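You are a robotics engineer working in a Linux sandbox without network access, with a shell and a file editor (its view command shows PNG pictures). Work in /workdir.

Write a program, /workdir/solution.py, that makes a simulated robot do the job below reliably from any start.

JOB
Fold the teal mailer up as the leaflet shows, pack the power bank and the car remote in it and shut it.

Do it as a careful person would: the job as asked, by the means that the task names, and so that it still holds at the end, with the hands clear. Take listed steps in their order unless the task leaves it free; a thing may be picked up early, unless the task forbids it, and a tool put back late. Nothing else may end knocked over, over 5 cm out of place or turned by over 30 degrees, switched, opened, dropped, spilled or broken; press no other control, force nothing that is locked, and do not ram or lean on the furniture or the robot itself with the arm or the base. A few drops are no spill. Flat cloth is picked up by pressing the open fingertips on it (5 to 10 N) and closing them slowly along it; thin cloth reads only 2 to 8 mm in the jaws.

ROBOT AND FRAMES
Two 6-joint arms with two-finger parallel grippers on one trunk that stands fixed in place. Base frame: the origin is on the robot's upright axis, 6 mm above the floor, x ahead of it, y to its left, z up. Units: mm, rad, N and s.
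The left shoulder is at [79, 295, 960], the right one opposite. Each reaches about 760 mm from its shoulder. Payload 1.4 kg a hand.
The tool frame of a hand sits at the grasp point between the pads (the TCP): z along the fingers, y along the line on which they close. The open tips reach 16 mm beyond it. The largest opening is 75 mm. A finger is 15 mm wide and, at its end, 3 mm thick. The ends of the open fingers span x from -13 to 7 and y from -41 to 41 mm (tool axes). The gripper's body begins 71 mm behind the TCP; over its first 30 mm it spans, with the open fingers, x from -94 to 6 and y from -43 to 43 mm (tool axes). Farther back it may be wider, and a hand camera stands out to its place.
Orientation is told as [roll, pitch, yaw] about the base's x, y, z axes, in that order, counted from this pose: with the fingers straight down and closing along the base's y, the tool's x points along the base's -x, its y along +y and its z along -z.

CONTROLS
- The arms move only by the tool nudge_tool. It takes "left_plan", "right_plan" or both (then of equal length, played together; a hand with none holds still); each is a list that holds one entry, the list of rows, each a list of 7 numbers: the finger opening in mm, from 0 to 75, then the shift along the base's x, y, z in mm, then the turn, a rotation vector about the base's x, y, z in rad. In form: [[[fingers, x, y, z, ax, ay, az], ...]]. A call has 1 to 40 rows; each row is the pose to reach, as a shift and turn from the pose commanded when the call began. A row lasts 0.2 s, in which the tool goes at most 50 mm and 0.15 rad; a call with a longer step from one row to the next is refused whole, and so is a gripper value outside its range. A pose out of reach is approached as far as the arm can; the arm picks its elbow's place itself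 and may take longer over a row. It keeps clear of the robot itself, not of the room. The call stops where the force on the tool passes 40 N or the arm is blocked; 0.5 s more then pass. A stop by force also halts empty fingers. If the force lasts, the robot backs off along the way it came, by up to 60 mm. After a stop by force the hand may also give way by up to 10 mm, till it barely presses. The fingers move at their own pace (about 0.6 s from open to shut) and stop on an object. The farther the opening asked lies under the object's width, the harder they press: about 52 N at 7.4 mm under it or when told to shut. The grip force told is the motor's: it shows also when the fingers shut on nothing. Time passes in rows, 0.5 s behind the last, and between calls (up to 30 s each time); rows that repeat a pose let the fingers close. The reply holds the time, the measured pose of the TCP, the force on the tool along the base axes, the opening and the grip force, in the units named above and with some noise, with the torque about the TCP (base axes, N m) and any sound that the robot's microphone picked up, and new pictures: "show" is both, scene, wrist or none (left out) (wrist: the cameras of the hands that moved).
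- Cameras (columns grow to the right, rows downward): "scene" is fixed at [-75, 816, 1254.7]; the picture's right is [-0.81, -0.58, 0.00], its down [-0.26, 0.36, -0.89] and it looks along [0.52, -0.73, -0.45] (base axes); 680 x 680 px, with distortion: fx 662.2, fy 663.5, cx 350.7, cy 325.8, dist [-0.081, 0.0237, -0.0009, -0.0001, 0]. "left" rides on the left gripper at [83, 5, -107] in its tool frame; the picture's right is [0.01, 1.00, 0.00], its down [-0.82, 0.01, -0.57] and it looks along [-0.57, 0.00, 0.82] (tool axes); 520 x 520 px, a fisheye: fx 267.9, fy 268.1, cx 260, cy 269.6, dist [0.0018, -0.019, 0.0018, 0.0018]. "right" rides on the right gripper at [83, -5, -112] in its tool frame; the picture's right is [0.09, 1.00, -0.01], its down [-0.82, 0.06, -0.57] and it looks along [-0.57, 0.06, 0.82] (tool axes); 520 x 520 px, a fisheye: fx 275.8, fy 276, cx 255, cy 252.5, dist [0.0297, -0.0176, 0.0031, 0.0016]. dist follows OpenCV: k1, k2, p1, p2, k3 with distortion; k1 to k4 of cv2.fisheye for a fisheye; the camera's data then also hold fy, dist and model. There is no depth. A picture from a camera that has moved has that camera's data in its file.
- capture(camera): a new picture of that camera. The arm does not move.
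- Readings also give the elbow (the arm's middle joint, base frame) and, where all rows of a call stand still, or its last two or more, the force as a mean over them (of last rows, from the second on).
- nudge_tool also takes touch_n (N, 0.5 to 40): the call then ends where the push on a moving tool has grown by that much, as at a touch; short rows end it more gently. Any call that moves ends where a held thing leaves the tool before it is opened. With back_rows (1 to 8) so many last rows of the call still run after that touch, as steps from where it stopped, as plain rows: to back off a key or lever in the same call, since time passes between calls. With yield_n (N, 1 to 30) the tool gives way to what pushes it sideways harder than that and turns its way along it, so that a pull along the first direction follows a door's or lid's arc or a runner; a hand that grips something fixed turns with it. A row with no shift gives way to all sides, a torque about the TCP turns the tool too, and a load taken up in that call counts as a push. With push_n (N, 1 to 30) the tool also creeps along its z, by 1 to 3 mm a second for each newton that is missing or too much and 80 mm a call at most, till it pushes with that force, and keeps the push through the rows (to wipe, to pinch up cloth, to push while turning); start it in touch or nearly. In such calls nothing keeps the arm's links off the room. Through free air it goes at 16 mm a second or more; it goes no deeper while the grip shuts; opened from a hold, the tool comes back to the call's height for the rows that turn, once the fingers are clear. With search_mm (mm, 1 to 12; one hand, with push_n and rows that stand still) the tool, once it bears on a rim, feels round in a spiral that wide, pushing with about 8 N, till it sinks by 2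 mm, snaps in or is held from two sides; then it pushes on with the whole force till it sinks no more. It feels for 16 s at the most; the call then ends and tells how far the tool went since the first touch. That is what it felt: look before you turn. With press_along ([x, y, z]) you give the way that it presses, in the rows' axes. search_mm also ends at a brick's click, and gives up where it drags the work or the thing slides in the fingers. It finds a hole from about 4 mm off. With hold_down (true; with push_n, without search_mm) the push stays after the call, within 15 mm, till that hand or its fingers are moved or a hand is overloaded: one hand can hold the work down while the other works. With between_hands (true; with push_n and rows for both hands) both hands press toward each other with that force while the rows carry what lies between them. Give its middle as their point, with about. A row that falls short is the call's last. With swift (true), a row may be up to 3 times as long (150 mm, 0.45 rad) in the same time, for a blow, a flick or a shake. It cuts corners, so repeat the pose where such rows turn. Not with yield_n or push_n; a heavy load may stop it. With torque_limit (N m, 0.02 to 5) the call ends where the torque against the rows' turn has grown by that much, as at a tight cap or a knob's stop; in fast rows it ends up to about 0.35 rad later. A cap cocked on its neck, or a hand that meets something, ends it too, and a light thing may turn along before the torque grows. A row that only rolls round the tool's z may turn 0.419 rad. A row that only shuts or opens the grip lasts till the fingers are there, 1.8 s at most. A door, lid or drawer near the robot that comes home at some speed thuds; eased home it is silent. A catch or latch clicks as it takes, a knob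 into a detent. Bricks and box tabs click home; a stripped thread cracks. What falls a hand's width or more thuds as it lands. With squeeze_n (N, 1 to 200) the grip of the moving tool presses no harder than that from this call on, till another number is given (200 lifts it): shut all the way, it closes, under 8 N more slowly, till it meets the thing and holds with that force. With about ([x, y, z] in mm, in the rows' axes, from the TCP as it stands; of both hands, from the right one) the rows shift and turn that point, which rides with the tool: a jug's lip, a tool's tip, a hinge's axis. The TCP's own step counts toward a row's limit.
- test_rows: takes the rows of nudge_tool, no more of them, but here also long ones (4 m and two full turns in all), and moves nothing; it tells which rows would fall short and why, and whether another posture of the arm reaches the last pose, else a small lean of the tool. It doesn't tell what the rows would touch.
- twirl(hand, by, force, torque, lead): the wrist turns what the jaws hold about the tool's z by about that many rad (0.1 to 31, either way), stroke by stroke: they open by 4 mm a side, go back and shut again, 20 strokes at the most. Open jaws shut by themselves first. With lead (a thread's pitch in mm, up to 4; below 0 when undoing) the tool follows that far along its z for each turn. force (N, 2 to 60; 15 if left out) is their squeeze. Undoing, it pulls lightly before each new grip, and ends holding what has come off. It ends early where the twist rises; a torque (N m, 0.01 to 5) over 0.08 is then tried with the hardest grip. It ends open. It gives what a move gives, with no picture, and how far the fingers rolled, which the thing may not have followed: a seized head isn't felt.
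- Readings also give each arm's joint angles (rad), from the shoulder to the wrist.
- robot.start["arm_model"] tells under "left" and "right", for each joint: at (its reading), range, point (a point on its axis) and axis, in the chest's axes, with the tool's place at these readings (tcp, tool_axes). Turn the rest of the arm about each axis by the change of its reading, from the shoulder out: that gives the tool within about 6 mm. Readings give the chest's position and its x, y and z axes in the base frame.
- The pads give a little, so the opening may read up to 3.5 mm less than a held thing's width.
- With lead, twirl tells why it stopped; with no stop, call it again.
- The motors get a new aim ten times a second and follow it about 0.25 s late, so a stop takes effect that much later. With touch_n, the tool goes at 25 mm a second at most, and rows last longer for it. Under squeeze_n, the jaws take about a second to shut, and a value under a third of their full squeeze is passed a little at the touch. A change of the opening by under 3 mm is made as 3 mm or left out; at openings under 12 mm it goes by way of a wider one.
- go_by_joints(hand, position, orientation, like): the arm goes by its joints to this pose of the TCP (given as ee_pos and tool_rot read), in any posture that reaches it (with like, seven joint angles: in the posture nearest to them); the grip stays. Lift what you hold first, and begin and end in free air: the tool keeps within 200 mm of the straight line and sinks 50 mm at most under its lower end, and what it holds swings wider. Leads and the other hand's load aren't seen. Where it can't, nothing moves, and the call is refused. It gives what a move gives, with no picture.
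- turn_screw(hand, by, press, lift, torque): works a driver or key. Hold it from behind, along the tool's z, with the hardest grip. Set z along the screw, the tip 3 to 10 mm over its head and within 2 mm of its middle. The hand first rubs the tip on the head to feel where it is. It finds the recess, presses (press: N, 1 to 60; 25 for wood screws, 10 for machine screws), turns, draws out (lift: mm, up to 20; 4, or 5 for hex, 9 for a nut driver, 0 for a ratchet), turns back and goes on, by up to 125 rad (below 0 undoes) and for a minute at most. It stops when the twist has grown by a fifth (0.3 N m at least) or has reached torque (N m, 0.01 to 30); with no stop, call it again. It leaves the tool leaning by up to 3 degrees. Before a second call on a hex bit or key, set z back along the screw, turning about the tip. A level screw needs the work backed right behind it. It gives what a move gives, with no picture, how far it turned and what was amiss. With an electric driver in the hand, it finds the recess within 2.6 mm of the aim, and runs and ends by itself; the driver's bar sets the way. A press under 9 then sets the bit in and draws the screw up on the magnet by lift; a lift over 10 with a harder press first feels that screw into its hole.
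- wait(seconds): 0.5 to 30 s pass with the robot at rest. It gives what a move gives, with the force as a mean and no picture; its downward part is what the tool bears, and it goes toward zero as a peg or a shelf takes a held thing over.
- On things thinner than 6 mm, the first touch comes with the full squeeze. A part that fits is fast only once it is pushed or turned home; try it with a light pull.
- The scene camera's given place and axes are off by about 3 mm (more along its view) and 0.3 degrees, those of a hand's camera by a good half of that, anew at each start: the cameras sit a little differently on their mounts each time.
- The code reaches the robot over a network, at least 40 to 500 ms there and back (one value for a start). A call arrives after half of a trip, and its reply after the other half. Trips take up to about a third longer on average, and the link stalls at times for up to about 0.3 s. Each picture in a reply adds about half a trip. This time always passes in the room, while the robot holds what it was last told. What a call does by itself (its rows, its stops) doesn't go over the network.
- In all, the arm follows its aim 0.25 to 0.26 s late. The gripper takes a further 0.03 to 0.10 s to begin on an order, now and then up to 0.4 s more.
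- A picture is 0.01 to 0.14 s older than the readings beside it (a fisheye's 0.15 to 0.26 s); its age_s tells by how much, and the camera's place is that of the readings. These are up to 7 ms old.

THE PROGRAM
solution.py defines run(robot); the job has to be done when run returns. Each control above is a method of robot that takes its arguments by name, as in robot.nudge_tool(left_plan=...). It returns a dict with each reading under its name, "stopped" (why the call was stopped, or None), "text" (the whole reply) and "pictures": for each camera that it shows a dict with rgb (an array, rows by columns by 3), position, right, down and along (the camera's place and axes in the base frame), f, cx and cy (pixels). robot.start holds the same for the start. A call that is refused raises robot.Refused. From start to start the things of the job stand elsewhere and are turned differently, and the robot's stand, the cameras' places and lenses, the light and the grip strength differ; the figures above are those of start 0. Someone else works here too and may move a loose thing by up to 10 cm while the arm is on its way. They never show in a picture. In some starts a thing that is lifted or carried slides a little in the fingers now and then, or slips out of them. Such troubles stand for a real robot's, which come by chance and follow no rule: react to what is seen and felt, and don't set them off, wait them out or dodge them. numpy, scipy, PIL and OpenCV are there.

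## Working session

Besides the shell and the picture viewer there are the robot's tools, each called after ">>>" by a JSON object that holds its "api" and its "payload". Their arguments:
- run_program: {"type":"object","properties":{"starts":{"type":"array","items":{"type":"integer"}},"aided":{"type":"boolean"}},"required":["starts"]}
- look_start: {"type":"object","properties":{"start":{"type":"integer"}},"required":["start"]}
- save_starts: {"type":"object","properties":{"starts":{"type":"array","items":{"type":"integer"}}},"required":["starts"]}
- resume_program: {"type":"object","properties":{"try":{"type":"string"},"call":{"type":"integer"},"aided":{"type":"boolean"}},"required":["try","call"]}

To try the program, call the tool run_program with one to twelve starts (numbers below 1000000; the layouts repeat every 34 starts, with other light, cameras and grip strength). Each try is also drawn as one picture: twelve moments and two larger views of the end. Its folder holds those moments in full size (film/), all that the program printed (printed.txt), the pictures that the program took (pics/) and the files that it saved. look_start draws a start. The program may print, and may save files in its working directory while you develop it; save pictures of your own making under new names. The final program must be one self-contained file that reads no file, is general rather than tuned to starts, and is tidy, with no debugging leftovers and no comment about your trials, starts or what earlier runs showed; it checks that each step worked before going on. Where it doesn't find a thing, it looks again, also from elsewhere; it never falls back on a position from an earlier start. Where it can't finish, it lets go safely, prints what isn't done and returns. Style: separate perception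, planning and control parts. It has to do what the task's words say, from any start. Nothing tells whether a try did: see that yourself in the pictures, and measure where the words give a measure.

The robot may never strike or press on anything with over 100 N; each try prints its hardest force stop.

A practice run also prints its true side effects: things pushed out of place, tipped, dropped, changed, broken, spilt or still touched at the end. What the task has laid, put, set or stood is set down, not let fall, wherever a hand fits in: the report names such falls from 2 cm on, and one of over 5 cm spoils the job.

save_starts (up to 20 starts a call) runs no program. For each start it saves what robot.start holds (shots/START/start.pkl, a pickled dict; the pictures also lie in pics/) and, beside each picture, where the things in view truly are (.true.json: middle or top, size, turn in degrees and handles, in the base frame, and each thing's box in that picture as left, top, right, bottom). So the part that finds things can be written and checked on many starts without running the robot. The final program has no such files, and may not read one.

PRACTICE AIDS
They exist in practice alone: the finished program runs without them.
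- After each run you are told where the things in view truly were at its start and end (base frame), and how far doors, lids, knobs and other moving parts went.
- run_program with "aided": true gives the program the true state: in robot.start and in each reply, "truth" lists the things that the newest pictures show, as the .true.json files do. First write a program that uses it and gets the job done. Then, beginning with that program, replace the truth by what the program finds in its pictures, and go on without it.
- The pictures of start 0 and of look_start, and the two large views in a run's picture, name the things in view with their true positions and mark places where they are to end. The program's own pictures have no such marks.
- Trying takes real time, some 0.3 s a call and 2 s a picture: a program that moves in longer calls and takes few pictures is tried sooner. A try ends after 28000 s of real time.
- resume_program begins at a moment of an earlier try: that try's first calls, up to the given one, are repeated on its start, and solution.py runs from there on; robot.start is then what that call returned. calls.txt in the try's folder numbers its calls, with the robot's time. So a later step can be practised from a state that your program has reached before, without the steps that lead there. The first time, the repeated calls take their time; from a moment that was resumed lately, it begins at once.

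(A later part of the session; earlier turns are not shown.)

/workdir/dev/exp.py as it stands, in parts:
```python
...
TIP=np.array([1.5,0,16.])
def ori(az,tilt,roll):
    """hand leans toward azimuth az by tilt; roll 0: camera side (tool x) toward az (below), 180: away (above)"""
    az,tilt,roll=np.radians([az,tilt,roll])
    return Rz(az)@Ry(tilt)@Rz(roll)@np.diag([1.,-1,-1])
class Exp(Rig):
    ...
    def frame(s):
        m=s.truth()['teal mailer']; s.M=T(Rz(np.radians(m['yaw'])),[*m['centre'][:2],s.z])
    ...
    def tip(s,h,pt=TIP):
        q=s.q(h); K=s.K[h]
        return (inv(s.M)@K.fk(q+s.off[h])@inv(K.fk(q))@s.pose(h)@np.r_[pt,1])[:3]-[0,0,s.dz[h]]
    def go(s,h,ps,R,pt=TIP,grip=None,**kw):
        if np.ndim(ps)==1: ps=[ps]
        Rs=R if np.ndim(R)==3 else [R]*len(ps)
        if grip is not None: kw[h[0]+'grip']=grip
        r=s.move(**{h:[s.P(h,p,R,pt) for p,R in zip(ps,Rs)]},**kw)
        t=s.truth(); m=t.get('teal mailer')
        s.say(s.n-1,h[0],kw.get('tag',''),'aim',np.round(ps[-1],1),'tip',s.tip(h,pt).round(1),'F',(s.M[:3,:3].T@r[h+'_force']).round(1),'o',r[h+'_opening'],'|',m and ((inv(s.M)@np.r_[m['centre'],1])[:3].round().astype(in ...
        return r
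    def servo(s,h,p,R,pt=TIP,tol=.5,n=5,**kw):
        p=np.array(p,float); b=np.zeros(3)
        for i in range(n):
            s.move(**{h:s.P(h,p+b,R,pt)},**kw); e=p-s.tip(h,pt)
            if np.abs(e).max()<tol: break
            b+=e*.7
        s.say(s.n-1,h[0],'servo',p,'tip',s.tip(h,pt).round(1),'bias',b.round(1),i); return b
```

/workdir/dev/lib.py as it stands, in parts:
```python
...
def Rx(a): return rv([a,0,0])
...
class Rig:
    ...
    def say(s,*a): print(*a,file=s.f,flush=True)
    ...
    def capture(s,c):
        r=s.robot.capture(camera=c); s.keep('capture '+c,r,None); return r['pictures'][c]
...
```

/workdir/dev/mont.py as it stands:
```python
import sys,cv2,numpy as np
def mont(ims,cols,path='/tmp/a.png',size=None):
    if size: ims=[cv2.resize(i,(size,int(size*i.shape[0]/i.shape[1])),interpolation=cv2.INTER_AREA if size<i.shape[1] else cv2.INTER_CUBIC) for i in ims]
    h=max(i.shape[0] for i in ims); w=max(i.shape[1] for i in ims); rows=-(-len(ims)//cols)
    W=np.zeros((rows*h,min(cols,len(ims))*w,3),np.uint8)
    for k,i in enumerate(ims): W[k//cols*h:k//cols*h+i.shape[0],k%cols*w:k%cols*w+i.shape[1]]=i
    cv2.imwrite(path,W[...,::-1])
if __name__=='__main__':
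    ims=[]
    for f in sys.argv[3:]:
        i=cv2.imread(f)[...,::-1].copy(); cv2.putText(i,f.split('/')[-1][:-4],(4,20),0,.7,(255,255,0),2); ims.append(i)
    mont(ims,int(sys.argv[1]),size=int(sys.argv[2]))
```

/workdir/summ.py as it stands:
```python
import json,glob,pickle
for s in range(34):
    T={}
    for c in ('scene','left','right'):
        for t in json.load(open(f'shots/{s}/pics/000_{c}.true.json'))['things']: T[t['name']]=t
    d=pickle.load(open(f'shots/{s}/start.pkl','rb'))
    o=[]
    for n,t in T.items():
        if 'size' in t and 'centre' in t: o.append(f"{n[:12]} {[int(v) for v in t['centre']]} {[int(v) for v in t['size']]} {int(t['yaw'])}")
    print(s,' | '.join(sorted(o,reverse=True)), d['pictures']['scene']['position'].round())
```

```bash
cd /workdir && ls && cat dev/lib.py && cat dev/exp.py && cat dev/flat.py && cat dev/cam.py
```

```text
dev
geo.py
pics
runs
shots
show.sh
solution.py
start0
summ.py
import numpy as np, pickle, time
from scipy.spatial.transform import Rotation as Rot
np.set_printoptions(suppress=True,linewidth=200)
R0=np.diag([-1.,1.,-1.])
def rv(v): return Rot.from_rotvec(v).as_matrix()
def Rz(a): return rv([0,0,a])
def Ry(a): return rv([0,a,0])
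def Rx(a): return rv([a,0,0])
def logR(R): return Rot.from_matrix(R).as_rotvec()
def T(R,p):
    M=np.eye(4); M[:3,:3]=R; M[:3,3]=p; return M
def inv(M): return T(M[:3,:3].T,-M[:3,:3].T@M[:3,3])
def read_pose(r,h): return T(Rot.from_euler('xyz',r[h+'_tool_rot']).as_matrix()@R0,r[h+'_ee_pos'])
J6=[0,1,3,4,5,6]
class Kin:
    def __init__(s,m,chest=(0,0,960.)):
        s.at=np.array(m['at'])[J6]; s.rng=np.array(m['range'])[J6]
        s.pt=np.array(m['point'])[J6]+chest; s.ax=np.array(m['axis'])[J6]
        s.ax/=np.linalg.norm(s.ax,axis=1)[:,None]
        s.tool=T(Rot.from_matrix(np.array(m['tool_axes']).T).as_matrix(),np.array(m['tcp'])+chest)
    def chain(s,q):
        M=np.eye(4); P=[];A=[]
        for i in range(6):
            P.append(M[:3,:3]@s.pt[i]+M[:3,3]); A.append(M[:3,:3]@s.ax[i])
            R=rv(s.ax[i]*(q[i]-s.at[i])); M=M@T(R,s.pt[i]-R@s.pt[i])
        return M@s.tool,np.array(P),np.array(A)
    def fk(s,q): return s.chain(q)[0]
    def jac(s,q):
        M,P,A=s.chain(q); return M,np.vstack([np.cross(A,M[:3,3]-P).T,A.T])
    def ik(s,G,q):
        q=np.array(q,float)
        for _ in range(60):
            M,J=s.jac(q); e=np.r_[G[:3,3]-M[:3,3],200*logR(G[:3,:3]@M[:3,:3].T)]; J[3:]*=200
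            if np.linalg.norm(e)<.05: break
            d=np.linalg.solve(J.T@J+25*np.eye(6),J.T@e); d*=min(1,.4/np.abs(d).max())
            q=np.clip(q+d,s.rng[:,0],s.rng[:,1])
        return q,np.linalg.norm(e)
class Rig:
    def __init__(s,robot):
        s.robot=robot; s.r=robot.start; s.log=[]; s.n=0
        s.f=open('log.txt','w')
        s.cmd={h:read_pose(s.r,h) for h in ('left','right')}
        s.grip={h:float(np.clip(s.r[h+'_opening'],0,75)) for h in ('left','right')}
        if s.r.get('time',1)>0:
            import glob
            for d in sorted(glob.glob('/workdir/runs/*/log.pkl'))[::-1][:8]:
                m=[e for e in readlog(d[:-8]) if e.get('left_ee_pos')==s.r['left_ee_pos'] and e.get('right_ee_pos')==s.r['right_ee_pos'] and e['what']!='start']
                if m: s.cmd=m[0]['cmd']; s.say('cmd restored from',d); break
        s.keep('start',s.r,None)
    def say(s,*a): print(*a,file=s.f,flush=True)
    def keep(s,what,r,kw):
        d={k:v for k,v in r.items() if k!='pictures'}
        d['pictures']=r.get('pictures'); d['what']=what; d['cmd']={h:s.cmd[h].copy() for h in s.cmd}; d['n']=s.n
        with open('log.pkl','ab') as f: pickle.dump(d,f)
        s.n+=1
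    def pose(s,h): return read_pose(s.r,h)
    def q(s,h): return np.array(s.r[h+'_joint angles'])[J6]
    def truth(s,r=None): return {t['name'].replace('teal mailer ',''):t for t in (r or s.r).get('truth',[])}
    def move(s,speed=25,turn=.1,hold=0,tag='',**kw):
        ways={h:kw.pop(h) for h in ('left','right') if h in kw}
        grips={h:kw.pop(h[0]+'grip') for h in ('left','right') if h[0]+'grip' in kw}
        for h in grips: ways.setdefault(h,[s.cmd[h]]); s.grip[h]=grips[h]
        seq={}
        for h,W in ways.items():
            if isinstance(W,np.ndarray): W=[W]
            A=s.cmd[h]; o=[]
            for B in W:
                d=B[:3,3]-A[:3,3]; w=logR(B[:3,:3]@A[:3,:3].T)
                n=max(1,int(np.ceil(max(np.linalg.norm(d)/speed,np.linalg.norm(w)/turn))))
                o+=[T(rv(w*i/n)@A[:3,:3],A[:3,3]+d*i/n) for i in range(1,n+1)]; A=B
            seq[h]=o
        n=max(map(len,seq.values()))+hold
        for h in seq: seq[h]+=[seq[h][-1]]*(n-len(seq[h]))
        show=kw.pop('show',None)
        for i in range(0,n,40):
            a=dict(kw)
            if show and i+40>=n: a['show']=show
            for h in seq:
                A=s.cmd[h]
                a[h+'_plan']=[[[float(s.grip[h]),*map(float,B[:3,3]-A[:3,3]),*map(float,logR(B[:3,:3]@A[:3,:3].T))] for B in seq[h][i:i+40]]]
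            s.r=r=s.robot.nudge_tool(**a)
            bad=r['stopped'] or [k+r[k] for k in r if 'out of reach' in k]
            for h in seq: s.cmd[h]=s.pose(h) if bad else seq[h][i:i+40][-1]
            s.keep('move '+tag,r,a)
            if bad: s.say(s.n-1,tag,'BAD',bad)
            if bad and 'touch_n' not in a: raise RuntimeError(bad)
            if bad: break
        return r
    def capture(s,c):
        r=s.robot.capture(camera=c); s.keep('capture '+c,r,None); return r['pictures'][c]
    def angles(s):
        t=s.truth(); m=t.get('teal mailer')
        s.say('   ',m and (m['centre'],m['yaw'],m['tilt']),{''.join(w[0] for w in k.split()):v['now'] for k,v in t.items() if abs(v.get('now',0))>.5})
def readlog(d):
    o=[]
    with open(d+'/log.pkl','rb') as f:
        while 1:
            try:o.append(pickle.load(f))
            except EOFError: return o
from lib import *
import cam
TIP=np.array([1.5,0,16.])
def ori(az,tilt,roll):
    """hand leans toward azimuth az by tilt; roll 0: camera side (tool x) toward az (below), 180: away (above)"""
    az,tilt,roll=np.radians([az,tilt,roll])
    return Rz(az)@Ry(tilt)@Rz(roll)@np.diag([1.,-1,-1])
class Exp(Rig):
    def __init__(s,robot,start):
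        super().__init__(robot)
        d,Tt=cam.load(start); s.K={h:Kin(d['arm_model'][h]) for h in s.cmd}
        c=pickle.load(open('/workdir/dev/cal.pkl','rb')); s.off={h:c[start,h][:6] for h in s.cmd}
        s.z=np.mean(Tt['teal mailer']['foot_top_z']); s.dz={h:0 for h in s.cmd}
        s.frame()
    def frame(s):
        m=s.truth()['teal mailer']; s.M=T(Rz(np.radians(m['yaw'])),[*m['centre'][:2],s.z])
    def P(s,h,p,R,pt=TIP):
        G=s.M@T(R,np.array(p,float)+[0,0,s.dz[h]]-R@pt); q,e=s.K[h].ik(G,s.q(h))
        if e>1: s.say('IK miss',h,p,e,q.round(2))
        return s.K[h].fk(q-s.off[h])
    def tip(s,h,pt=TIP):
        q=s.q(h); K=s.K[h]
        return (inv(s.M)@K.fk(q+s.off[h])@inv(K.fk(q))@s.pose(h)@np.r_[pt,1])[:3]-[0,0,s.dz[h]]
    def go(s,h,ps,R,pt=TIP,grip=None,**kw):
        if np.ndim(ps)==1: ps=[ps]
        Rs=R if np.ndim(R)==3 else [R]*len(ps)
        if grip is not None: kw[h[0]+'grip']=grip
        r=s.move(**{h:[s.P(h,p,R,pt) for p,R in zip(ps,Rs)]},**kw)
        t=s.truth(); m=t.get('teal mailer')
        s.say(s.n-1,h[0],kw.get('tag',''),'aim',np.round(ps[-1],1),'tip',s.tip(h,pt).round(1),'F',(s.M[:3,:3].T@r[h+'_force']).round(1),'o',r[h+'_opening'],'|',m and ((inv(s.M)@np.r_[m['centre'],1])[:3].round().astype(int).tolist(),m['yaw'],m['tilt']),' '.join(''.join(w[0] for w in k.split())+'=%d'%v['now'] for k,v in t.items() if abs(v.get('now',0))>.5),*[f'{k}:{v}' for k,v in r.items() if 'sound' in k or 'heard' in k])
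        return r
    def servo(s,h,p,R,pt=TIP,tol=.5,n=5,**kw):
        p=np.array(p,float); b=np.zeros(3)
        for i in range(n):
            s.move(**{h:s.P(h,p+b,R,pt)},**kw); e=p-s.tip(h,pt)
            if np.abs(e).max()<tol: break
            b+=e*.7
        s.say(s.n-1,h[0],'servo',p,'tip',s.tip(h,pt).round(1),'bias',b.round(1),i); return b
import numpy as np, cv2
from lib import *
from cam import *
from scipy.ndimage import map_coordinates
half=[(10,-110),(85,-110),(85,-108),(110,-107),(135,-92),(135,-58),(132,-55.5),(135,-54),(146.3,-54),(146.3,-50),(153,-50),(210,-47),(210,47),(153,50),(146.3,50),(146.3,54),(135,54),(132,55.5),(135,58),(135,92),(110,107),(85,108),(85,110.5),(78,113),(92,118),(106,128),(118,141),(127,155),(127,189),(78,207),(78,212),(73,213),(73,243),(71.5,251),(67,257),(61,261.5),(53,263)]
OUT=np.array(half+[(-x,y) for x,y in half[::-1]],float)
def samples(poly,step=5):
    P=[];N=[]
    for a,b in zip(poly[:-1],poly[1:]):
        L=np.linalg.norm(b-a)
        if L<8: continue
        n=max(1,int((L-4)/step)); d=(b-a)/L
        for t in (np.arange(n)+.5)/n:
            p=a+d*(2+t*(L-4))
            if abs(p[0])>209 and 16<abs(p[1])<40: continue
            P.append(p);N.append([d[1],-d[0]])
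    return np.array(P),np.array(N)
SP,SN=samples(OUT)
def teal(rgb):
    f=rgb.astype(np.float32); r,g,b=f[...,0],f[...,1],f[...,2]
    return (g-r)/(g+r+10)
def posed(pic,C):
    p=dict(pic); p['right'],p['down'],p['along'],p['position']=C[:3].T; return p
def campose(pic):
    return T(Rot.from_matrix(np.array([pic['right'],pic['down'],pic['along']]).T).as_matrix(),pic['position'])
def fit(pic,M,C=None,ranges=(30,20,12,8,5,3,3,3)):
    C=campose(pic) if C is None else C
    f=pic['rgb'].astype(np.float32); G=cv2.GaussianBlur(f[...,1]-f[...,0],(0,0),.7); G=np.clip(G,0,None); tl=cv2.GaussianBlur(teal(pic['rgb']),(0,0),.7)
    P=np.c_[SP,np.full(len(SP),1.5)]@M[:3,:3].T+M[:3,3]; N=np.c_[SN,np.zeros(len(SN))]@M[:3,:3].T
    for R in ranges:
        pc=posed(pic,C); u=project(pc,P); tg=project(pc,P+np.cross([0,0,1],N)*.5)-u; n=np.c_[tg[:,1],-tg[:,0]]; n/=np.linalg.norm(n,axis=1)[:,None]
        n*=np.sign(((project(pc,P+N*.5)-u)*n).sum(1))[:,None]
        s=np.arange(-R-2,R+2.01,.25); X=u[:,None]+n[:,None]*s[None,:,None]
        v=map_coordinates(G,[X[...,1],X[...,0]],order=1); w=map_coordinates(tl,[X[...,1],X[...,0]],order=1); br=map_coordinates(f.sum(2),[X[...,1],X[...,0]],order=1)
        d=v[:,6:-10]-v[:,10:-6]; d=d*(w[:,:-16]>.2)*(w[:,16:]<.15)
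        k=(d*np.exp(-.5*(s[8:-8]/R)**2)).argmax(1); i=np.arange(len(k)); e=s[8:-8][k]
        ok=(d[i,k]>8)&(u>8).all(1)&(u<f.shape[0]-8).all(1)
        if pic['model']=='fisheye': ok&=np.linalg.norm(u+n*e[:,None]-260,axis=1)<270
        if ok.sum()<20: return None,0,0
        J=[]
        for j in range(6):
            dd=np.zeros(6); dd[j]=1e-3 if j>2 else .1
            J.append(((project(posed(pic,C@T(rv(dd[3:]),dd[:3])),P)-u)*n).sum(1)/dd[j])
        J=np.array(J).T[ok]; e=e[ok]; x=np.zeros(6)
        for _ in range(8):
            W=1/(1+((e-J@x)/(R*.2))**2); x=np.linalg.solve((J.T*W)@J+np.diag([.01]*3+[10]*3),(J.T*W)@e)
        C=C@T(rv(x[3:]),x[:3])
    return C,ok.sum(),np.median(np.abs(e-J@x))
import numpy as np, cv2, json, pickle
def project(pic,P):
    P=np.asarray(P,float); d=P-np.asarray(pic['position'])
    x=d@np.asarray(pic['right']); y=d@np.asarray(pic['down']); z=d@np.asarray(pic['along'])
    k=pic['dist']
    if pic['model']=='fisheye':
        r=np.hypot(x,y); t=np.arctan2(r,z); t2=t*t
        s=t*(1+t2*(k[0]+t2*(k[1]+t2*(k[2]+t2*k[3]))))/np.maximum(r,1e-9)
        u=x*s; v=y*s
    else:
        z=np.maximum(z,1e-6);a=x/z;b=y/z;r2=a*a+b*b
        g=1+r2*(k[0]+r2*(k[1]+r2*k[4]))
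        u=a*g+2*k[2]*a*b+k[3]*(r2+2*a*a); v=b*g+k[2]*(r2+2*b*b)+2*k[3]*a*b
    return np.stack([u*pic['f']+pic['cx'],v*pic['fy']+pic['cy']],-1)
def load(s):
    T={}
    for c in ('scene','left','right'):
        for t in json.load(open(f'/workdir/shots/{s}/pics/000_{c}.true.json'))['things']: T[t['name']]=t
    return pickle.load(open(f'/workdir/shots/{s}/start.pkl','rb')),T
def rect(pic,c,yaw,z,xr=(-240,240),yr=(-140,290),res=0.4):
    X,Y=np.meshgrid(np.arange(xr[0],xr[1],res),np.arange(yr[1],yr[0],-res))
    ca,sa=np.cos(yaw),np.sin(yaw)
    P=np.stack([c[0]+ca*X-sa*Y,c[1]+sa*X+ca*Y,np.full_like(X,z)],-1)
    uv=project(pic,P).astype(np.float32)
    return cv2.remap(pic['rgb'],uv[...,0],uv[...,1],cv2.INTER_CUBIC)
def ray(pic,uv):
    K=np.array([[pic['f'],0,pic['cx']],[0,pic['fy'],pic['cy']],[0,0,1.]]); uv=np.array(uv,float).reshape(-1,1,2)
    n=(cv2.fisheye.undistortPoints if pic['model']=='fisheye' else cv2.undistortPoints)(uv,K,np.array(pic['dist'],float))[:,0]
    return np.c_[n,np.ones(len(n))]@np.array([pic['right'],pic['down'],pic['along']])
def atz(pic,uv,z):
    d=ray(pic,uv); return pic['position']+d*((z-pic['position'][2])/d[:,2:])
```

```bash
cd /workdir && cat solution.py && cat show.sh && cat dev/cal0.py && python summ.py
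```

```text
import sys; sys.path.insert(0,'/workdir/dev')
from exp import *
def run(robot):
    g=Exp(robot,27); L,R='left','right'
    Y=-80
    arc=lambda a,r:np.array([-85-r*np.cos(np.radians(a)),Y,r*np.sin(np.radians(a))])
    B=ori(180,50,0)
    g.go(L,[-150,Y,-10],B); g.go(L,[-140,Y,20],B)
    for a,hold in ((120,2),(120,2),(120,140),(150,2),(170,2),(185,2),(185,100)):
        g.go(L,[arc(k,38) for k in range(40,a+1,5)],B,speed=5,tag='push%d'%a,hold=hold)
        g.go(L,[arc(k,38) for k in range(a,39,-10)],B,speed=10,tag='back')
    g.go(L,arc(40,38),B,hold=300,tag='wait')
    g.capture('scene')
    # push it open again from inside
    B=ori(180,12,0)
    g.go(L,[[-130,Y,70],[-62,Y,70],[-62,Y,40]],B)
    for x in (-85,-90,-95,-105,-115):
        g.go(L,[x,Y,40 if x>-110 else 30],B,speed=5,tag='open')
        g.go(L,[-60,Y,40],B,speed=10,tag='back')
#!/usr/bin/env bash
# show.sh [cols size glob]
d=$(ls -d /workdir/runs/* | tail -1); cut -c1-260 $d/log.txt | sed 's/  */ /g; s/\[ /[/g; s/ \]/]/g'; grep -A12 Traceback $d/printed.txt | tail -8
python3 /workdir/dev/mont.py ${1:-3} ${2:-450} $(ls $d/pics/*${3}*.png | grep -v /000_)
from flat import *
from scipy.optimize import least_squares
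D=pickle.load(open('/tmp/D.pkl','rb')); out={}
for k,V in D.items():
    K=Kin(V[0][3]); sig=np.array([.05]*6+[2,2,5]+[.003]*3)
    def res(z):
        x=z*sig;o=[]
        for (q,P,Pt,_,F) in V:
            Q=K.fk(q+x[:6])@inv(K.fk(q))@P@T(rv(x[9:12]),x[6:9])
            o.append(np.r_[(Pt-Q)[:3,3],200*logR(Pt[:3,:3]@Q[:3,:3].T)])
        return np.r_[np.ravel(o),z*.5]
    x=least_squares(res,np.zeros(12),loss='soft_l1').x*sig; out[int(k[0][-2:]),k[1]]=x; print(k,x.round(3))
pickle.dump(out,open('/workdir/dev/cal.pkl','wb'))
0 teal mailer [460, -10, 736] [176, 105, 3] 77 | power bank [431, 468, 743] [87, 51, 17] -153 | car remote [590, -259, 742] [67, 33, 16] 85 [ -75.  816. 1255.]
1 teal mailer [518, -56, 743] [176, 105, 3] 158 | power bank [342, -346, 750] [90, 53, 16] -149 | car remote [591, 182, 750] [72, 36, 17] -10 [ 567.  911. 1249.]
2 teal mailer [487, 46, 742] [176, 105, 3] 160 | power bank [560, 312, 749] [89, 52, 16] -114 | car remote [600, -445, 749] [75, 38, 17] 50 [  45. -850. 1132.]
3 teal mailer [375, -70, 751] [176, 105, 3] -84 | power bank [441, -447, 757] [93, 54, 16] -145 | car remote [339, 217, 757] [68, 34, 15] -136 [ 260.  744. 1195.]
4 teal mailer [397, -94, 741] [176, 105, 3] -35 | power bank [497, -446, 747] [97, 57, 16] -175 | car remote [377, 178, 747] [68, 34, 15] -160 [ 156.  170. 1794.]
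5 teal mailer [406, 21, 742] [176, 105, 3] -59 | power bank [459, -326, 748] [89, 52, 16] -155 | car remote [280, 311, 748] [75, 38, 16] 70 [ -42.  821. 1054.]
6 teal mailer [436, 122, 741] [176, 105, 3] -62 | power bank [446, -158, 748] [94, 55, 17] 70 | car remote [319, 436, 747] [76, 38, 16] 101 [ -91.  857. 1166.]
7 teal mailer [289, -32, 747] [176, 105, 3] -98 | power bank [430, 204, 754] [85, 50, 16] 85 | car remote [296, -424, 754] [68, 34, 17] -146 [  58.  698. 1204.]
8 teal mailer [445, -78, 734] [176, 105, 3] 140 | power bank [525, 120, 740] [95, 56, 16] 105 | car remote [231, -407, 740] [73, 36, 15] -144 [ 113. 1270. 1099.]
9 teal mailer [463, 13, 751] [176, 105, 3] -24 | power bank [389, 336, 758] [98, 57, 16] 144 | car remote [431, -344, 757] [76, 38, 15] 91 [-148.  742. 1123.]
10 teal mailer [449, 126, 743] [176, 105, 3] -61 | power bank [436, 426, 750] [87, 51, 17] -3 | car remote [549, -157, 749] [70, 35, 15] 153 [-231.  650. 1218.]
11 teal mailer [402, 40, 742] [176, 105, 3] 158 | power bank [374, -301, 748] [86, 50, 15] -148 | car remote [405, 512, 749] [76, 38, 17] 1 [-526.  437. 1262.]
12 teal mailer [392, 65, 743] [176, 105, 3] -2 | power bank [265, -281, 750] [85, 50, 17] 162 | car remote [344, 495, 749] [73, 37, 16] -21 [ 310. 1025. 1176.]
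13 teal mailer [456, -25, 737] [176, 105, 3] -51 | power bank [532, -329, 744] [88, 52, 16] 23 | car remote [450, 233, 744] [76, 38, 16] -4 [  19. -664. 1276.]
14 teal mailer [444, 14, 745] [176, 105, 3] -102 | power bank [296, -270, 751] [99, 58, 16] -100 | car remote [466, 353, 752] [71, 36, 17] 82 [-419. 1468. 1410.]
15 teal mailer [307, 205, 735] [176, 105, 3] 155 | power bank [358, 375, 742] [96, 56, 16] -124 | car remote [547, -147, 742] [74, 37, 17] -63 [  54.  787. 1192.]
16 teal mailer [490, 34, 748] [176, 105, 3] 46 | power bank [471, -195, 754] [98, 58, 16] 57 | car remote [646, 318, 755] [67, 33, 17] -163 [ 338.  860. 1134.]
17 teal mailer [460, 21, 743] [176, 105, 3] -62 | power bank [403, -304, 751] [96, 56, 17] -73 | car remote [359, 314, 750] [69, 35, 17] 103 [  67.  894. 1052.]
18 teal mailer [469, 135, 741] [176, 105, 3] -122 | power bank [492, -294, 747] [99, 58, 16] 32 | car remote [536, 402, 748] [68, 34, 17] 82 [-483.  996. 1265.]
19 teal mailer [393, 123, 746] [176, 105, 3] -116 | power bank [560, -249, 753] [96, 56, 17] -36 | car remote [273, 292, 753] [67, 33, 16] -99 [-283. 1009. 1187.]
20 teal mailer [365, 151, 735] [176, 105, 3] -105 | power bank [423, -146, 742] [99, 58, 17] -139 | car remote [358, 444, 742] [77, 38, 17] -146 [ 409. -640. 1235.]
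21 teal mailer [461, -30, 748] [176, 105, 3] -82 | power bank [620, 270, 755] [97, 57, 16] -110 | car remote [635, -188, 755] [73, 36, 17] 14 [ 132. 1260. 1135.]
22 teal mailer [383, -29, 732] [176, 105, 3] -91 | power bank [547, -272, 738] [92, 54, 15] 104 | car remote [282, 168, 739] [73, 36, 16] 119 [ 407. -312. 1762.]
23 teal mailer [483, 145, 732] [176, 105, 3] 169 | power bank [454, 348, 739] [87, 51, 17] 74 | car remote [379, -298, 739] [75, 37, 16] -83 [-450. 1042. 1288.]
24 teal mailer [358, -118, 735] [176, 105, 3] 114 | power bank [349, -383, 741] [93, 54, 16] 38 | car remote [441, 245, 742] [77, 39, 17] -68 [-111. -752. 1250.]
25 teal mailer [489, -101, 733] [176, 105, 3] -60 | power bank [421, 354, 740] [89, 52, 16] 137 | car remote [502, -339, 740] [77, 38, 17] 106 [ 251.  899. 1130.]
26 teal mailer [490, 155, 751] [176, 105, 3] 39 | power bank [665, -206, 758] [94, 55, 17] 52 | car remote [368, 492, 757] [75, 38, 15] 138 [-159.  784. 1126.]
27 teal mailer [452, -17, 734] [176, 105, 3] -91 | power bank [521, 287, 740] [90, 53, 16] -98 | car remote [495, -349, 741] [70, 35, 17] -1 [ 259.  793. 1171.]
28 teal mailer [516, 54, 746] [176, 105, 3] 47 | power bank [457, 319, 752] [88, 52, 15] 37 | car remote [655, -404, 753] [73, 36, 16] 133 [ 538. -357. 1814.]
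29 teal mailer [476, 67, 749] [176, 105, 3] 152 | power bank [437, 336, 755] [90, 53, 16] -125 | car remote [357, -288, 756] [77, 39, 17] 155 [ 216.  999. 1081.]
30 teal mailer [313, 40, 737] [176, 105, 3] -96 | power bank [409, -264, 743] [95, 56, 16] -106 | car remote [449, 328, 743] [69, 34, 15] -91 [ -98.  852. 1248.]
31 teal mailer [395, 73, 750] [176, 105, 3] -41 | power bank [298, 537, 757] [89, 52, 16] 26 | car remote [407, -184, 757] [73, 37, 16] 139 [ 324. 1114. 1198.]
32 teal mailer [319, -45, 746] [176, 105, 3] -87 | power bank [333, -458, 753] [97, 57, 16] 61 | car remote [396, 190, 753] [72, 36, 16] -18 [ 560.  753. 1146.]
33 teal mailer [483, 67, 740] [176, 105, 3] -147 | power bank [441, 305, 746] [87, 51, 16] 73 | car remote [449, -358, 747] [73, 36, 16] -71 [ 620.  872. 1202.]
```

View /workdir/start0/pics/000_scene.png

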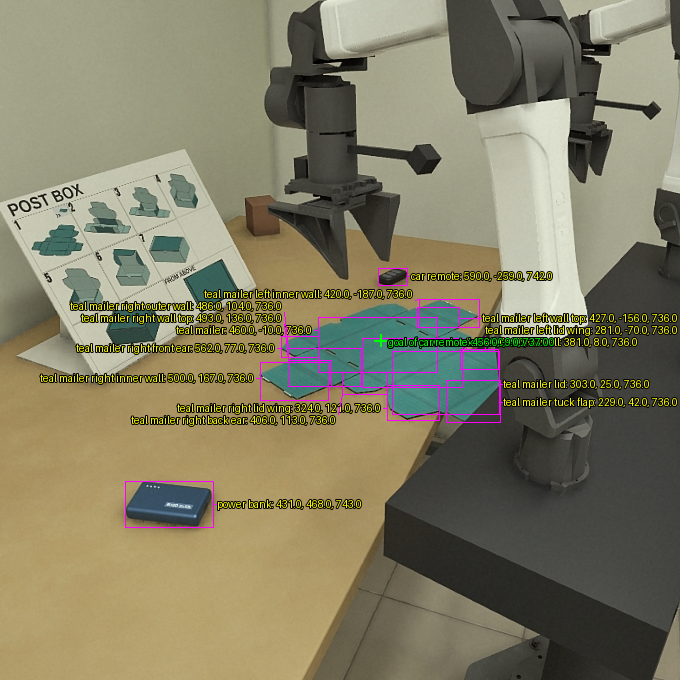

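```bash
cd /workdir
sed -i "s/'=%d'%v\['now'\]/'=%.1f'%v['now']/" dev/exp.py
cat > solution.py <<'E'
import sys; sys.path.insert(0,'/workdir/dev')
from exp import *
def run(robot):
    g=Exp(robot,27); L,R='left','right'
    V=ori(180,0,0)
    g.go(L,[-45,-30,60],V,grip=0)
    g.servo(L,[-45,-30,12],V)
    for z in (8,6,4,2,0,-2,-4,-6): g.go(L,[-45,-30,z],V,tag='probe')
    g.go(L,[-45,-30,20],V)
    g.go(L,[-45,-135,20],V); g.servo(L,[-45,-135,10],V)
    for z in (4,2,0,-2,-4,-6,-8): g.go(L,[-45,-135,z],V,tag='probe')
    g.go(L,[-45,-84,30],V,grip=72)
E
```

```text
(no output)
```

>>> {"api": "run_program", "payload": {"starts": [27], "aided": true}}

```text
start 27: the program ran to its end; ended at 27 s after 26 calls; force stops 0; side effects: none; picture: runs/018_start27/film.png
truly, at the start (base frame, mm): teal mailer middle [452.0, -17.0, 734.0], turned -91.0 degrees; power bank middle [521.0, 287.0, 740.0], turned -98.0 degrees; teal mailer inside top [456.0, -17.0, 735.0], turned -91.0 degrees; car remote middle [495.0, -349.0, 741.0], turned -1.0 degrees; teal mailer left front ear middle [373.0, 91.0, 734.0], turned to -0.0 degrees (shut 90.0, open 0.0); teal mailer front wall middle [371.0, -17.0, 734.0], turned to 0.0 degrees (shut 90.0, open 0.0); teal mailer left outer wall middle [453.0, 100.0, 734.0], turned to -0.0 degrees (shut 90.0, open 0.0); teal mailer left wall top middle [454.0, 132.0, 734.0], turned to 0.0 degrees (shut 90.0, open 0.0); teal mailer right front ear middle [371.0, -124.0, 734.0], turned to -0.0 degrees (shut 90.0, open 0.0); teal mailer left inner wall middle [454.0, 164.0, 734.0], turned to 0.0 degrees (shut 90.0, open 0.0); teal mailer right outer wall middle [451.0, -135.0, 734.0], turned to -0.0 degrees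 (shut 90.0, open 0.0); teal mailer right wall top middle [451.0, -167.0, 734.0], turned to 0.0 degrees (shut 90.0, open 0.0); teal mailer right inner wall middle [450.0, -199.0, 734.0], turned to 0.0 degrees (shut 90.0, open 0.0); teal mailer left back ear middle [533.0, 90.0, 734.0], turned to 0.0 degrees (shut 90.0, open 0.0); teal mailer back wall middle [534.0, -18.0, 734.0], turned to -0.0 degrees (shut 90.0, open 0.0); teal mailer right back ear middle [531.0, -126.0, 734.0], turned to 0.0 degrees (shut 90.0, open 0.0)
truly, at the end (base frame, mm): teal mailer middle [471.0, -19.0, 734.0], turned -92.0 degrees; power bank middle [521.0, 287.0, 740.0], turned -98.0 degrees; teal mailer inside top [475.0, -20.0, 735.0], turned -92.0 degrees; car remote middle [495.0, -349.0, 741.0], turned -1.0 degrees; teal mailer front wall middle [390.0, -16.0, 734.0], turned to -0.0 degrees (shut 90.0, open 0.0); teal mailer left front ear middle [395.0, 91.0, 734.0], turned to -0.0 degrees (shut 90.0, open 0.0); teal mailer left outer wall middle [475.0, 98.0, 734.0], turned to -0.0 degrees (shut 90.0, open 0.0); teal mailer left wall top middle [477.0, 130.0, 734.0], turned to 0.0 degrees (shut 90.0, open 0.0); teal mailer right front ear middle [387.0, -124.0, 734.0], turned to 0.0 degrees (shut 90.0, open 0.0); teal mailer left inner wall middle [478.0, 162.0, 734.0], turned to 0.0 degrees (shut 90.0, open 0.0); teal mailer back wall middle [553.0, -23.0, 734.0], turned to -0.0 degrees (shut 90.0, open 0.0); teal mailer left back ear middle [555.0, 85.0, 734.0], turned to 0.0 degrees (shut 90.0, open 0.0); teal mailer right outer wall middle [466.0, -137.0, 734.0], turned to -0.0 degrees (shut 90.0, open 0.0); teal mailer right wall top middle [465.0, -169.0, 734.0], turned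 to 0.0 degrees (shut 90.0, open 0.0); teal mailer right back ear middle [547.0, -130.0, 734.0], turned to 0.0 degrees (shut 90.0, open 0.0); teal mailer right inner wall middle [464.0, -201.0, 734.0], turned to 0.0 degrees (shut 90.0, open 0.0)
truly, parts that move: teal mailer left front ear turns from 90 (shut) to 0 (open) degrees: -0 at the start, -0 to -0 on the way, -0 at the end; teal mailer front wall turns from 90 (shut) to 0 (open) degrees: 0 at the start, 0 to 0 on the way, -0 at the end; teal mailer left outer wall turns from 90 (shut) to 0 (open) degrees: -0 at the start, -0 to -0 on the way, -0 at the end; teal mailer left wall top turns from 90 (shut) to 0 (open) degrees: 0 at the start, 0 to 0 on the way, 0 at the end; teal mailer right front ear turns from 90 (shut) to 0 (open) degrees: -0 at the start, -0 to -0 on the way, 0 at the end; teal mailer left inner wall turns from 90 (shut) to 0 (open) degrees: 0 at the start, 0 to 0 on the way, 0 at the end; teal mailer right outer wall turns from 90 (shut) to 0 (open) degrees: -0 at the start, -0 to -0 on the way, -0 at the end; teal mailer right wall top turns from 90 (shut) to 0 (open) degrees: 0 at the start, 0 to 0 on the way, 0 at the end
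```

```bash
cd /workdir && bash show.sh 2>/dev/null; tail -2 $(ls -d runs/* | tail -1)/calls.txt | cut -c1-150
```

```text
1 l aim [-45 -30 60] tip [-46. -29.4 61.5] F [-3.9 -3.7 0.2] o 0.0 | ([0, 0, 0], -91.0, 0) 
6 l servo [-45. -30. 12.] tip [-44.6 -28.5 11.7] bias [0.6 0.2 0.1] 4
7 l probe aim [-45 -30 8] tip [-45.7 -30.4 7.9] F [0.1 0.6 -0.7] o 0.0 | ([0, 0, 0], -91.0, 0) 
8 l probe aim [-45 -30 6] tip [-45.9 -30.4 6.9] F [-0. 0.5 0.1] o 0.0 | ([0, 0, 0], -91.0, 0) 
9 l probe aim [-45 -30 4] tip [-46. -30.4 4.9] F [-0.4 -0.3 0.5] o 0.0 | ([0, 0, 0], -91.0, 0) 
10 l probe aim [-45 -30 2] tip [-45.9 -30.4 2.7] F [-1.7 -1.5 -0.2] o 0.0 | ([0, 0, 0], -91.0, 0) 
11 l probe aim [-45 -30 0] tip [-46.2 -30. 0.3] F [-1.3 -2.3 1.3] o 0.0 | ([0, 0, 0], -91.0, 0) 
12 l probe aim [-45 -30 -2] tip [-46. -29.8 -1.] F [1.3 1.2 1.1] o 0.0 | ([0, 0, 0], -91.0, 0) 
13 l probe aim [-45 -30 -4] tip [-45.6 -30.6 -1.9] F [-1.8 -1.3 2.8] o 0.0 | ([0, 0, 0], -91.0, 0) 
14 l probe aim [-45 -30 -6] tip [-46.6 -30. -2.1] F [0.6 0.2 3.5] o 0.0 | ([0, 0, 0], -91.0, 0) 
15 l aim [-45 -30 20] tip [-46.1 -29.7 17.5] F [-2.2 -2.3 -0.4] o 0.0 | ([0, 0, 0], -91.0, 0) 
16 l aim [-45 -135 20] tip [-46.4 -135. 18.7] F [2.2 1.6 -0.7] o 0.0 | ([0, 0, 0], -91.0, 0) 
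18 l servo [-45. -135. 10.] tip [-44.9 -135. 10.4] bias [0.2 0. -0.4] 1
19 l probe aim [-45 -135 4] tip [-44.7 -135.3 4.9] F [0.2 -0.3 1.4] o 0.0 | ([0, 0, 0], -91.0, 0) 
20 l probe aim [-45 -135 2] tip [-45. -135.3 3.] F [0.5 0.4 0.6] o 0.0 | ([0, 0, 0], -91.0, 0) 
21 l probe aim [-45 -135 0] tip [-45.4 -136. 1.] F [0.1 -0.8 -0.6] o 0.0 | ([0, 0, 0], -91.0, 0) 
22 l probe aim [-45 -135 -2] tip [-46.1 -135.6 -1.5] F [-1.3 -0.7 0.5] o 0.0 | ([0, 0, 0], -91.0, 0) 
23 l probe aim [-45 -135 -4] tip [-45.7 -135.6 -3.3] F [0.6 0.4 4.4] o 0.0 | ([0, 0, 0], -91.0, 0) 
24 l probe aim [-45 -135 -6] tip [-46. -135.6 -3.8] F [-2.6 -1.9 6.2] o 0.0 | ([0, 0, 0], -91.0, 0) 
25 l probe aim [-45 -135 -8] tip [-46. -136. -4.1] F [-0.6 -0.6 10.3] o 0.0 | ([0, 0, 0], -91.0, 0) 
26 l aim [-45 -84 30] tip [-45.9 -85.6 31.] F [-1.2 -1.7 0.6] o 72.2 | ([2, 19, 0], -92.0, 0) 
25 25.7 s nudge_tool
26 27.0 s nudge_tool
```

```bash
cd /workdir && cat > solution.py <<'E'
import sys; sys.path.insert(0,'/workdir/dev')
from exp import *
def run(robot):
    g=Exp(robot,27); L,R='left','right'; g.dz[L]=-2.5
    V=lambda a:Rx(np.radians(a))@ori(180,0,0)
    for phi,press,op,turn in ((3,5,58,.03),(5,8,54,.1)):
        g.frame()
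        g.go(L,[-35,-79.5,20],V(phi),grip=74)
        b=g.servo(L,[-35,-79.5,7],V(phi),n=3)
        g.go(L,[-35,-79.5,-press]+b,V(phi),speed=4,tag='down',show='wrist')
        g.go(L,[-35,-79.5,-press]+b,V(phi),grip=op,squeeze_n=8,hold=5,tag='close',show='wrist')
        A=np.array([1.5,31,16]); p=np.array([-35,-79.5,-press])+b+V(phi)@(A-TIP)
        for a in (-2,-5,-10,-20) if turn<.05 else (-20,):
            g.go(L,p,V(a),pt=A,turn=turn,tag='roll%d'%a); g.say('    B',g.tip(L,np.array([1.5,-g.r['left_opening']/2,16])).round(1),'A',g.tip(L,np.array([1.5,g.r['left_opening']/2,16])).round(1))
        g.capture('left')
        g.go(L,p,V(a),pt=A,grip=74,hold=3,tag='open')
        g.go(L,p+[0,0,40],V(a),pt=A,tag='up')
E
```

```text
(no output)
```

>>> {"api": "resume_program", "payload": {"try": "018_start27", "call": 26, "aided": true}}

```text
start 27: the program crashed; ended at 44 s after 14 calls; force stops 0; side effects: none; picture: runs/019_start27/film.png
truly, at the start (base frame, mm): teal mailer middle [452.0, -17.0, 734.0], turned -91.0 degrees; power bank middle [521.0, 287.0, 740.0], turned -98.0 degrees; teal mailer inside top [456.0, -17.0, 735.0], turned -91.0 degrees; car remote middle [495.0, -349.0, 741.0], turned -1.0 degrees; teal mailer left front ear middle [373.0, 91.0, 734.0], turned to -0.0 degrees (shut 90.0, open 0.0); teal mailer front wall middle [371.0, -17.0, 734.0], turned to 0.0 degrees (shut 90.0, open 0.0); teal mailer left outer wall middle [453.0, 100.0, 734.0], turned to -0.0 degrees (shut 90.0, open 0.0); teal mailer left wall top middle [454.0, 132.0, 734.0], turned to 0.0 degrees (shut 90.0, open 0.0); teal mailer right front ear middle [371.0, -124.0, 734.0], turned to -0.0 degrees (shut 90.0, open 0.0); teal mailer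 left inner wall middle [454.0, 164.0, 734.0], turned to 0.0 degrees (shut 90.0, open 0.0); teal mailer right outer wall middle [451.0, -135.0, 734.0], turned to -0.0 degrees (shut 90.0, open 0.0); teal mailer right wall top middle [451.0, -167.0, 734.0], turned to 0.0 degrees (shut 90.0, open 0.0); teal mailer right inner wall middle [450.0, -199.0, 734.0], turned to 0.0 degrees (shut 90.0, open 0.0); teal mailer left back ear middle [533.0, 90.0, 734.0], turned to 0.0 degrees (shut 90.0, open 0.0); teal mailer back wall middle [534.0, -18.0, 734.0], turned to -0.0 degrees (shut 90.0, open 0.0); teal mailer right back ear middle [531.0, -126.0, 734.0], turned to 0.0 degrees (shut 90.0, open 0.0)
truly, at the end (base frame, mm): teal mailer middle [499.0, -40.0, 734.0], turned -91.0 degrees; power bank middle [521.0, 287.0, 740.0], turned -98.0 degrees; teal mailer inside top [503.0, -40.0, 735.0], turned -91.0 degrees; car remote middle [495.0, -349.0, 741.0], turned -1.0 degrees; teal mailer front wall middle [418.0, -39.0, 734.0], turned to 1.1 degrees (shut 90.0, open 0.0); teal mailer left front ear middle [421.0, 69.0, 734.0], turned to 0.0 degrees (shut 90.0, open 0.0); teal mailer left outer wall middle [501.0, 78.0, 734.0], turned to 0.0 degrees (shut 90.0, open 0.0); teal mailer left wall top middle [501.0, 110.0, 734.0], turned to 0.0 degrees (shut 90.0, open 0.0); teal mailer right front ear middle [418.0, -146.0, 734.0], turned to 0.0 degrees (shut 90.0, open 0.0); teal mailer back wall middle [581.0, -41.0, 734.0], turned to -0.0 degrees (shut 90.0, open 0.0); teal mailer left inner wall middle [502.0, 142.0, 734.0], turned to 0.0 degrees (shut 90.0, open 0.0); teal mailer right outer wall middle [497.0, -157.0, 734.0], turned to 0.1 degrees (shut 90.0,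 open 0.0); teal mailer left back ear middle [581.0, 67.0, 734.0], turned to 0.0 degrees (shut 90.0, open 0.0); teal mailer right wall top middle [497.0, -190.0, 734.0], turned to -0.0 degrees (shut 90.0, open 0.0); teal mailer right back ear middle [578.0, -149.0, 734.0], turned to 0.0 degrees (shut 90.0, open 0.0); teal mailer right inner wall middle [497.0, -221.0, 734.0], turned to -0.0 degrees (shut 90.0, open 0.0)
truly, parts that move: teal mailer left front ear turns from 90 (shut) to 0 (open) degrees: -0 at the start, -0 to -0 on the way, 0 at the end; teal mailer front wall turns from 90 (shut) to 0 (open) degrees: 0 at the start, 0 to 1.1 on the way, 1.1 at the end; teal mailer left outer wall turns from 90 (shut) to 0 (open) degrees: -0 at the start, -0 to -0 on the way, 0 at the end; teal mailer left wall top turns from 90 (shut) to 0 (open) degrees: 0 at the start, 0 to 0 on the way, 0 at the end; teal mailer right front ear turns from 90 (shut) to 0 (open) degrees: -0 at the start, -0 to -0 on the way, 0 at the end; teal mailer left inner wall turns from 90 (shut) to 0 (open) degrees: 0 at the start, 0 to 0 on the way, 0 at the end; teal mailer right outer wall turns from 90 (shut) to 0 (open) degrees: -0 at the start, -0 to 0.1 on the way, 0.1 at the end; teal mailer right wall top turns from 90 (shut) to 0 (open) degrees: 0 at the start, 0 to 0 on the way, -0 at the end
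Traceback (most recent call last):
  File "solution.py", line 8, in run
    g.go(L,[-35,-79.5,20],V(phi),grip=74)
    ~~~~^^^^^^^^^^^^^^^^^^^^^^^^^^^^^^^^^
  File "/workdir/dev/exp.py", line 28, in go
    r=s.move(**{h:[s.P(h,p,R,pt) for p,R in zip(ps,Rs)]},**kw)
  File "/workdir/dev/lib.py", line 86, in move
    if bad and 'touch_n' not in a: raise RuntimeError(bad)
                                   ^^^^^^^^^^^^^^^^^^^^^^^
RuntimeError: ['left hand out of reach, approached as far as the arm canrow 4 (row 4: the arm would meet the other arm; short by 8.0 mm and 0.122 rad)']
```

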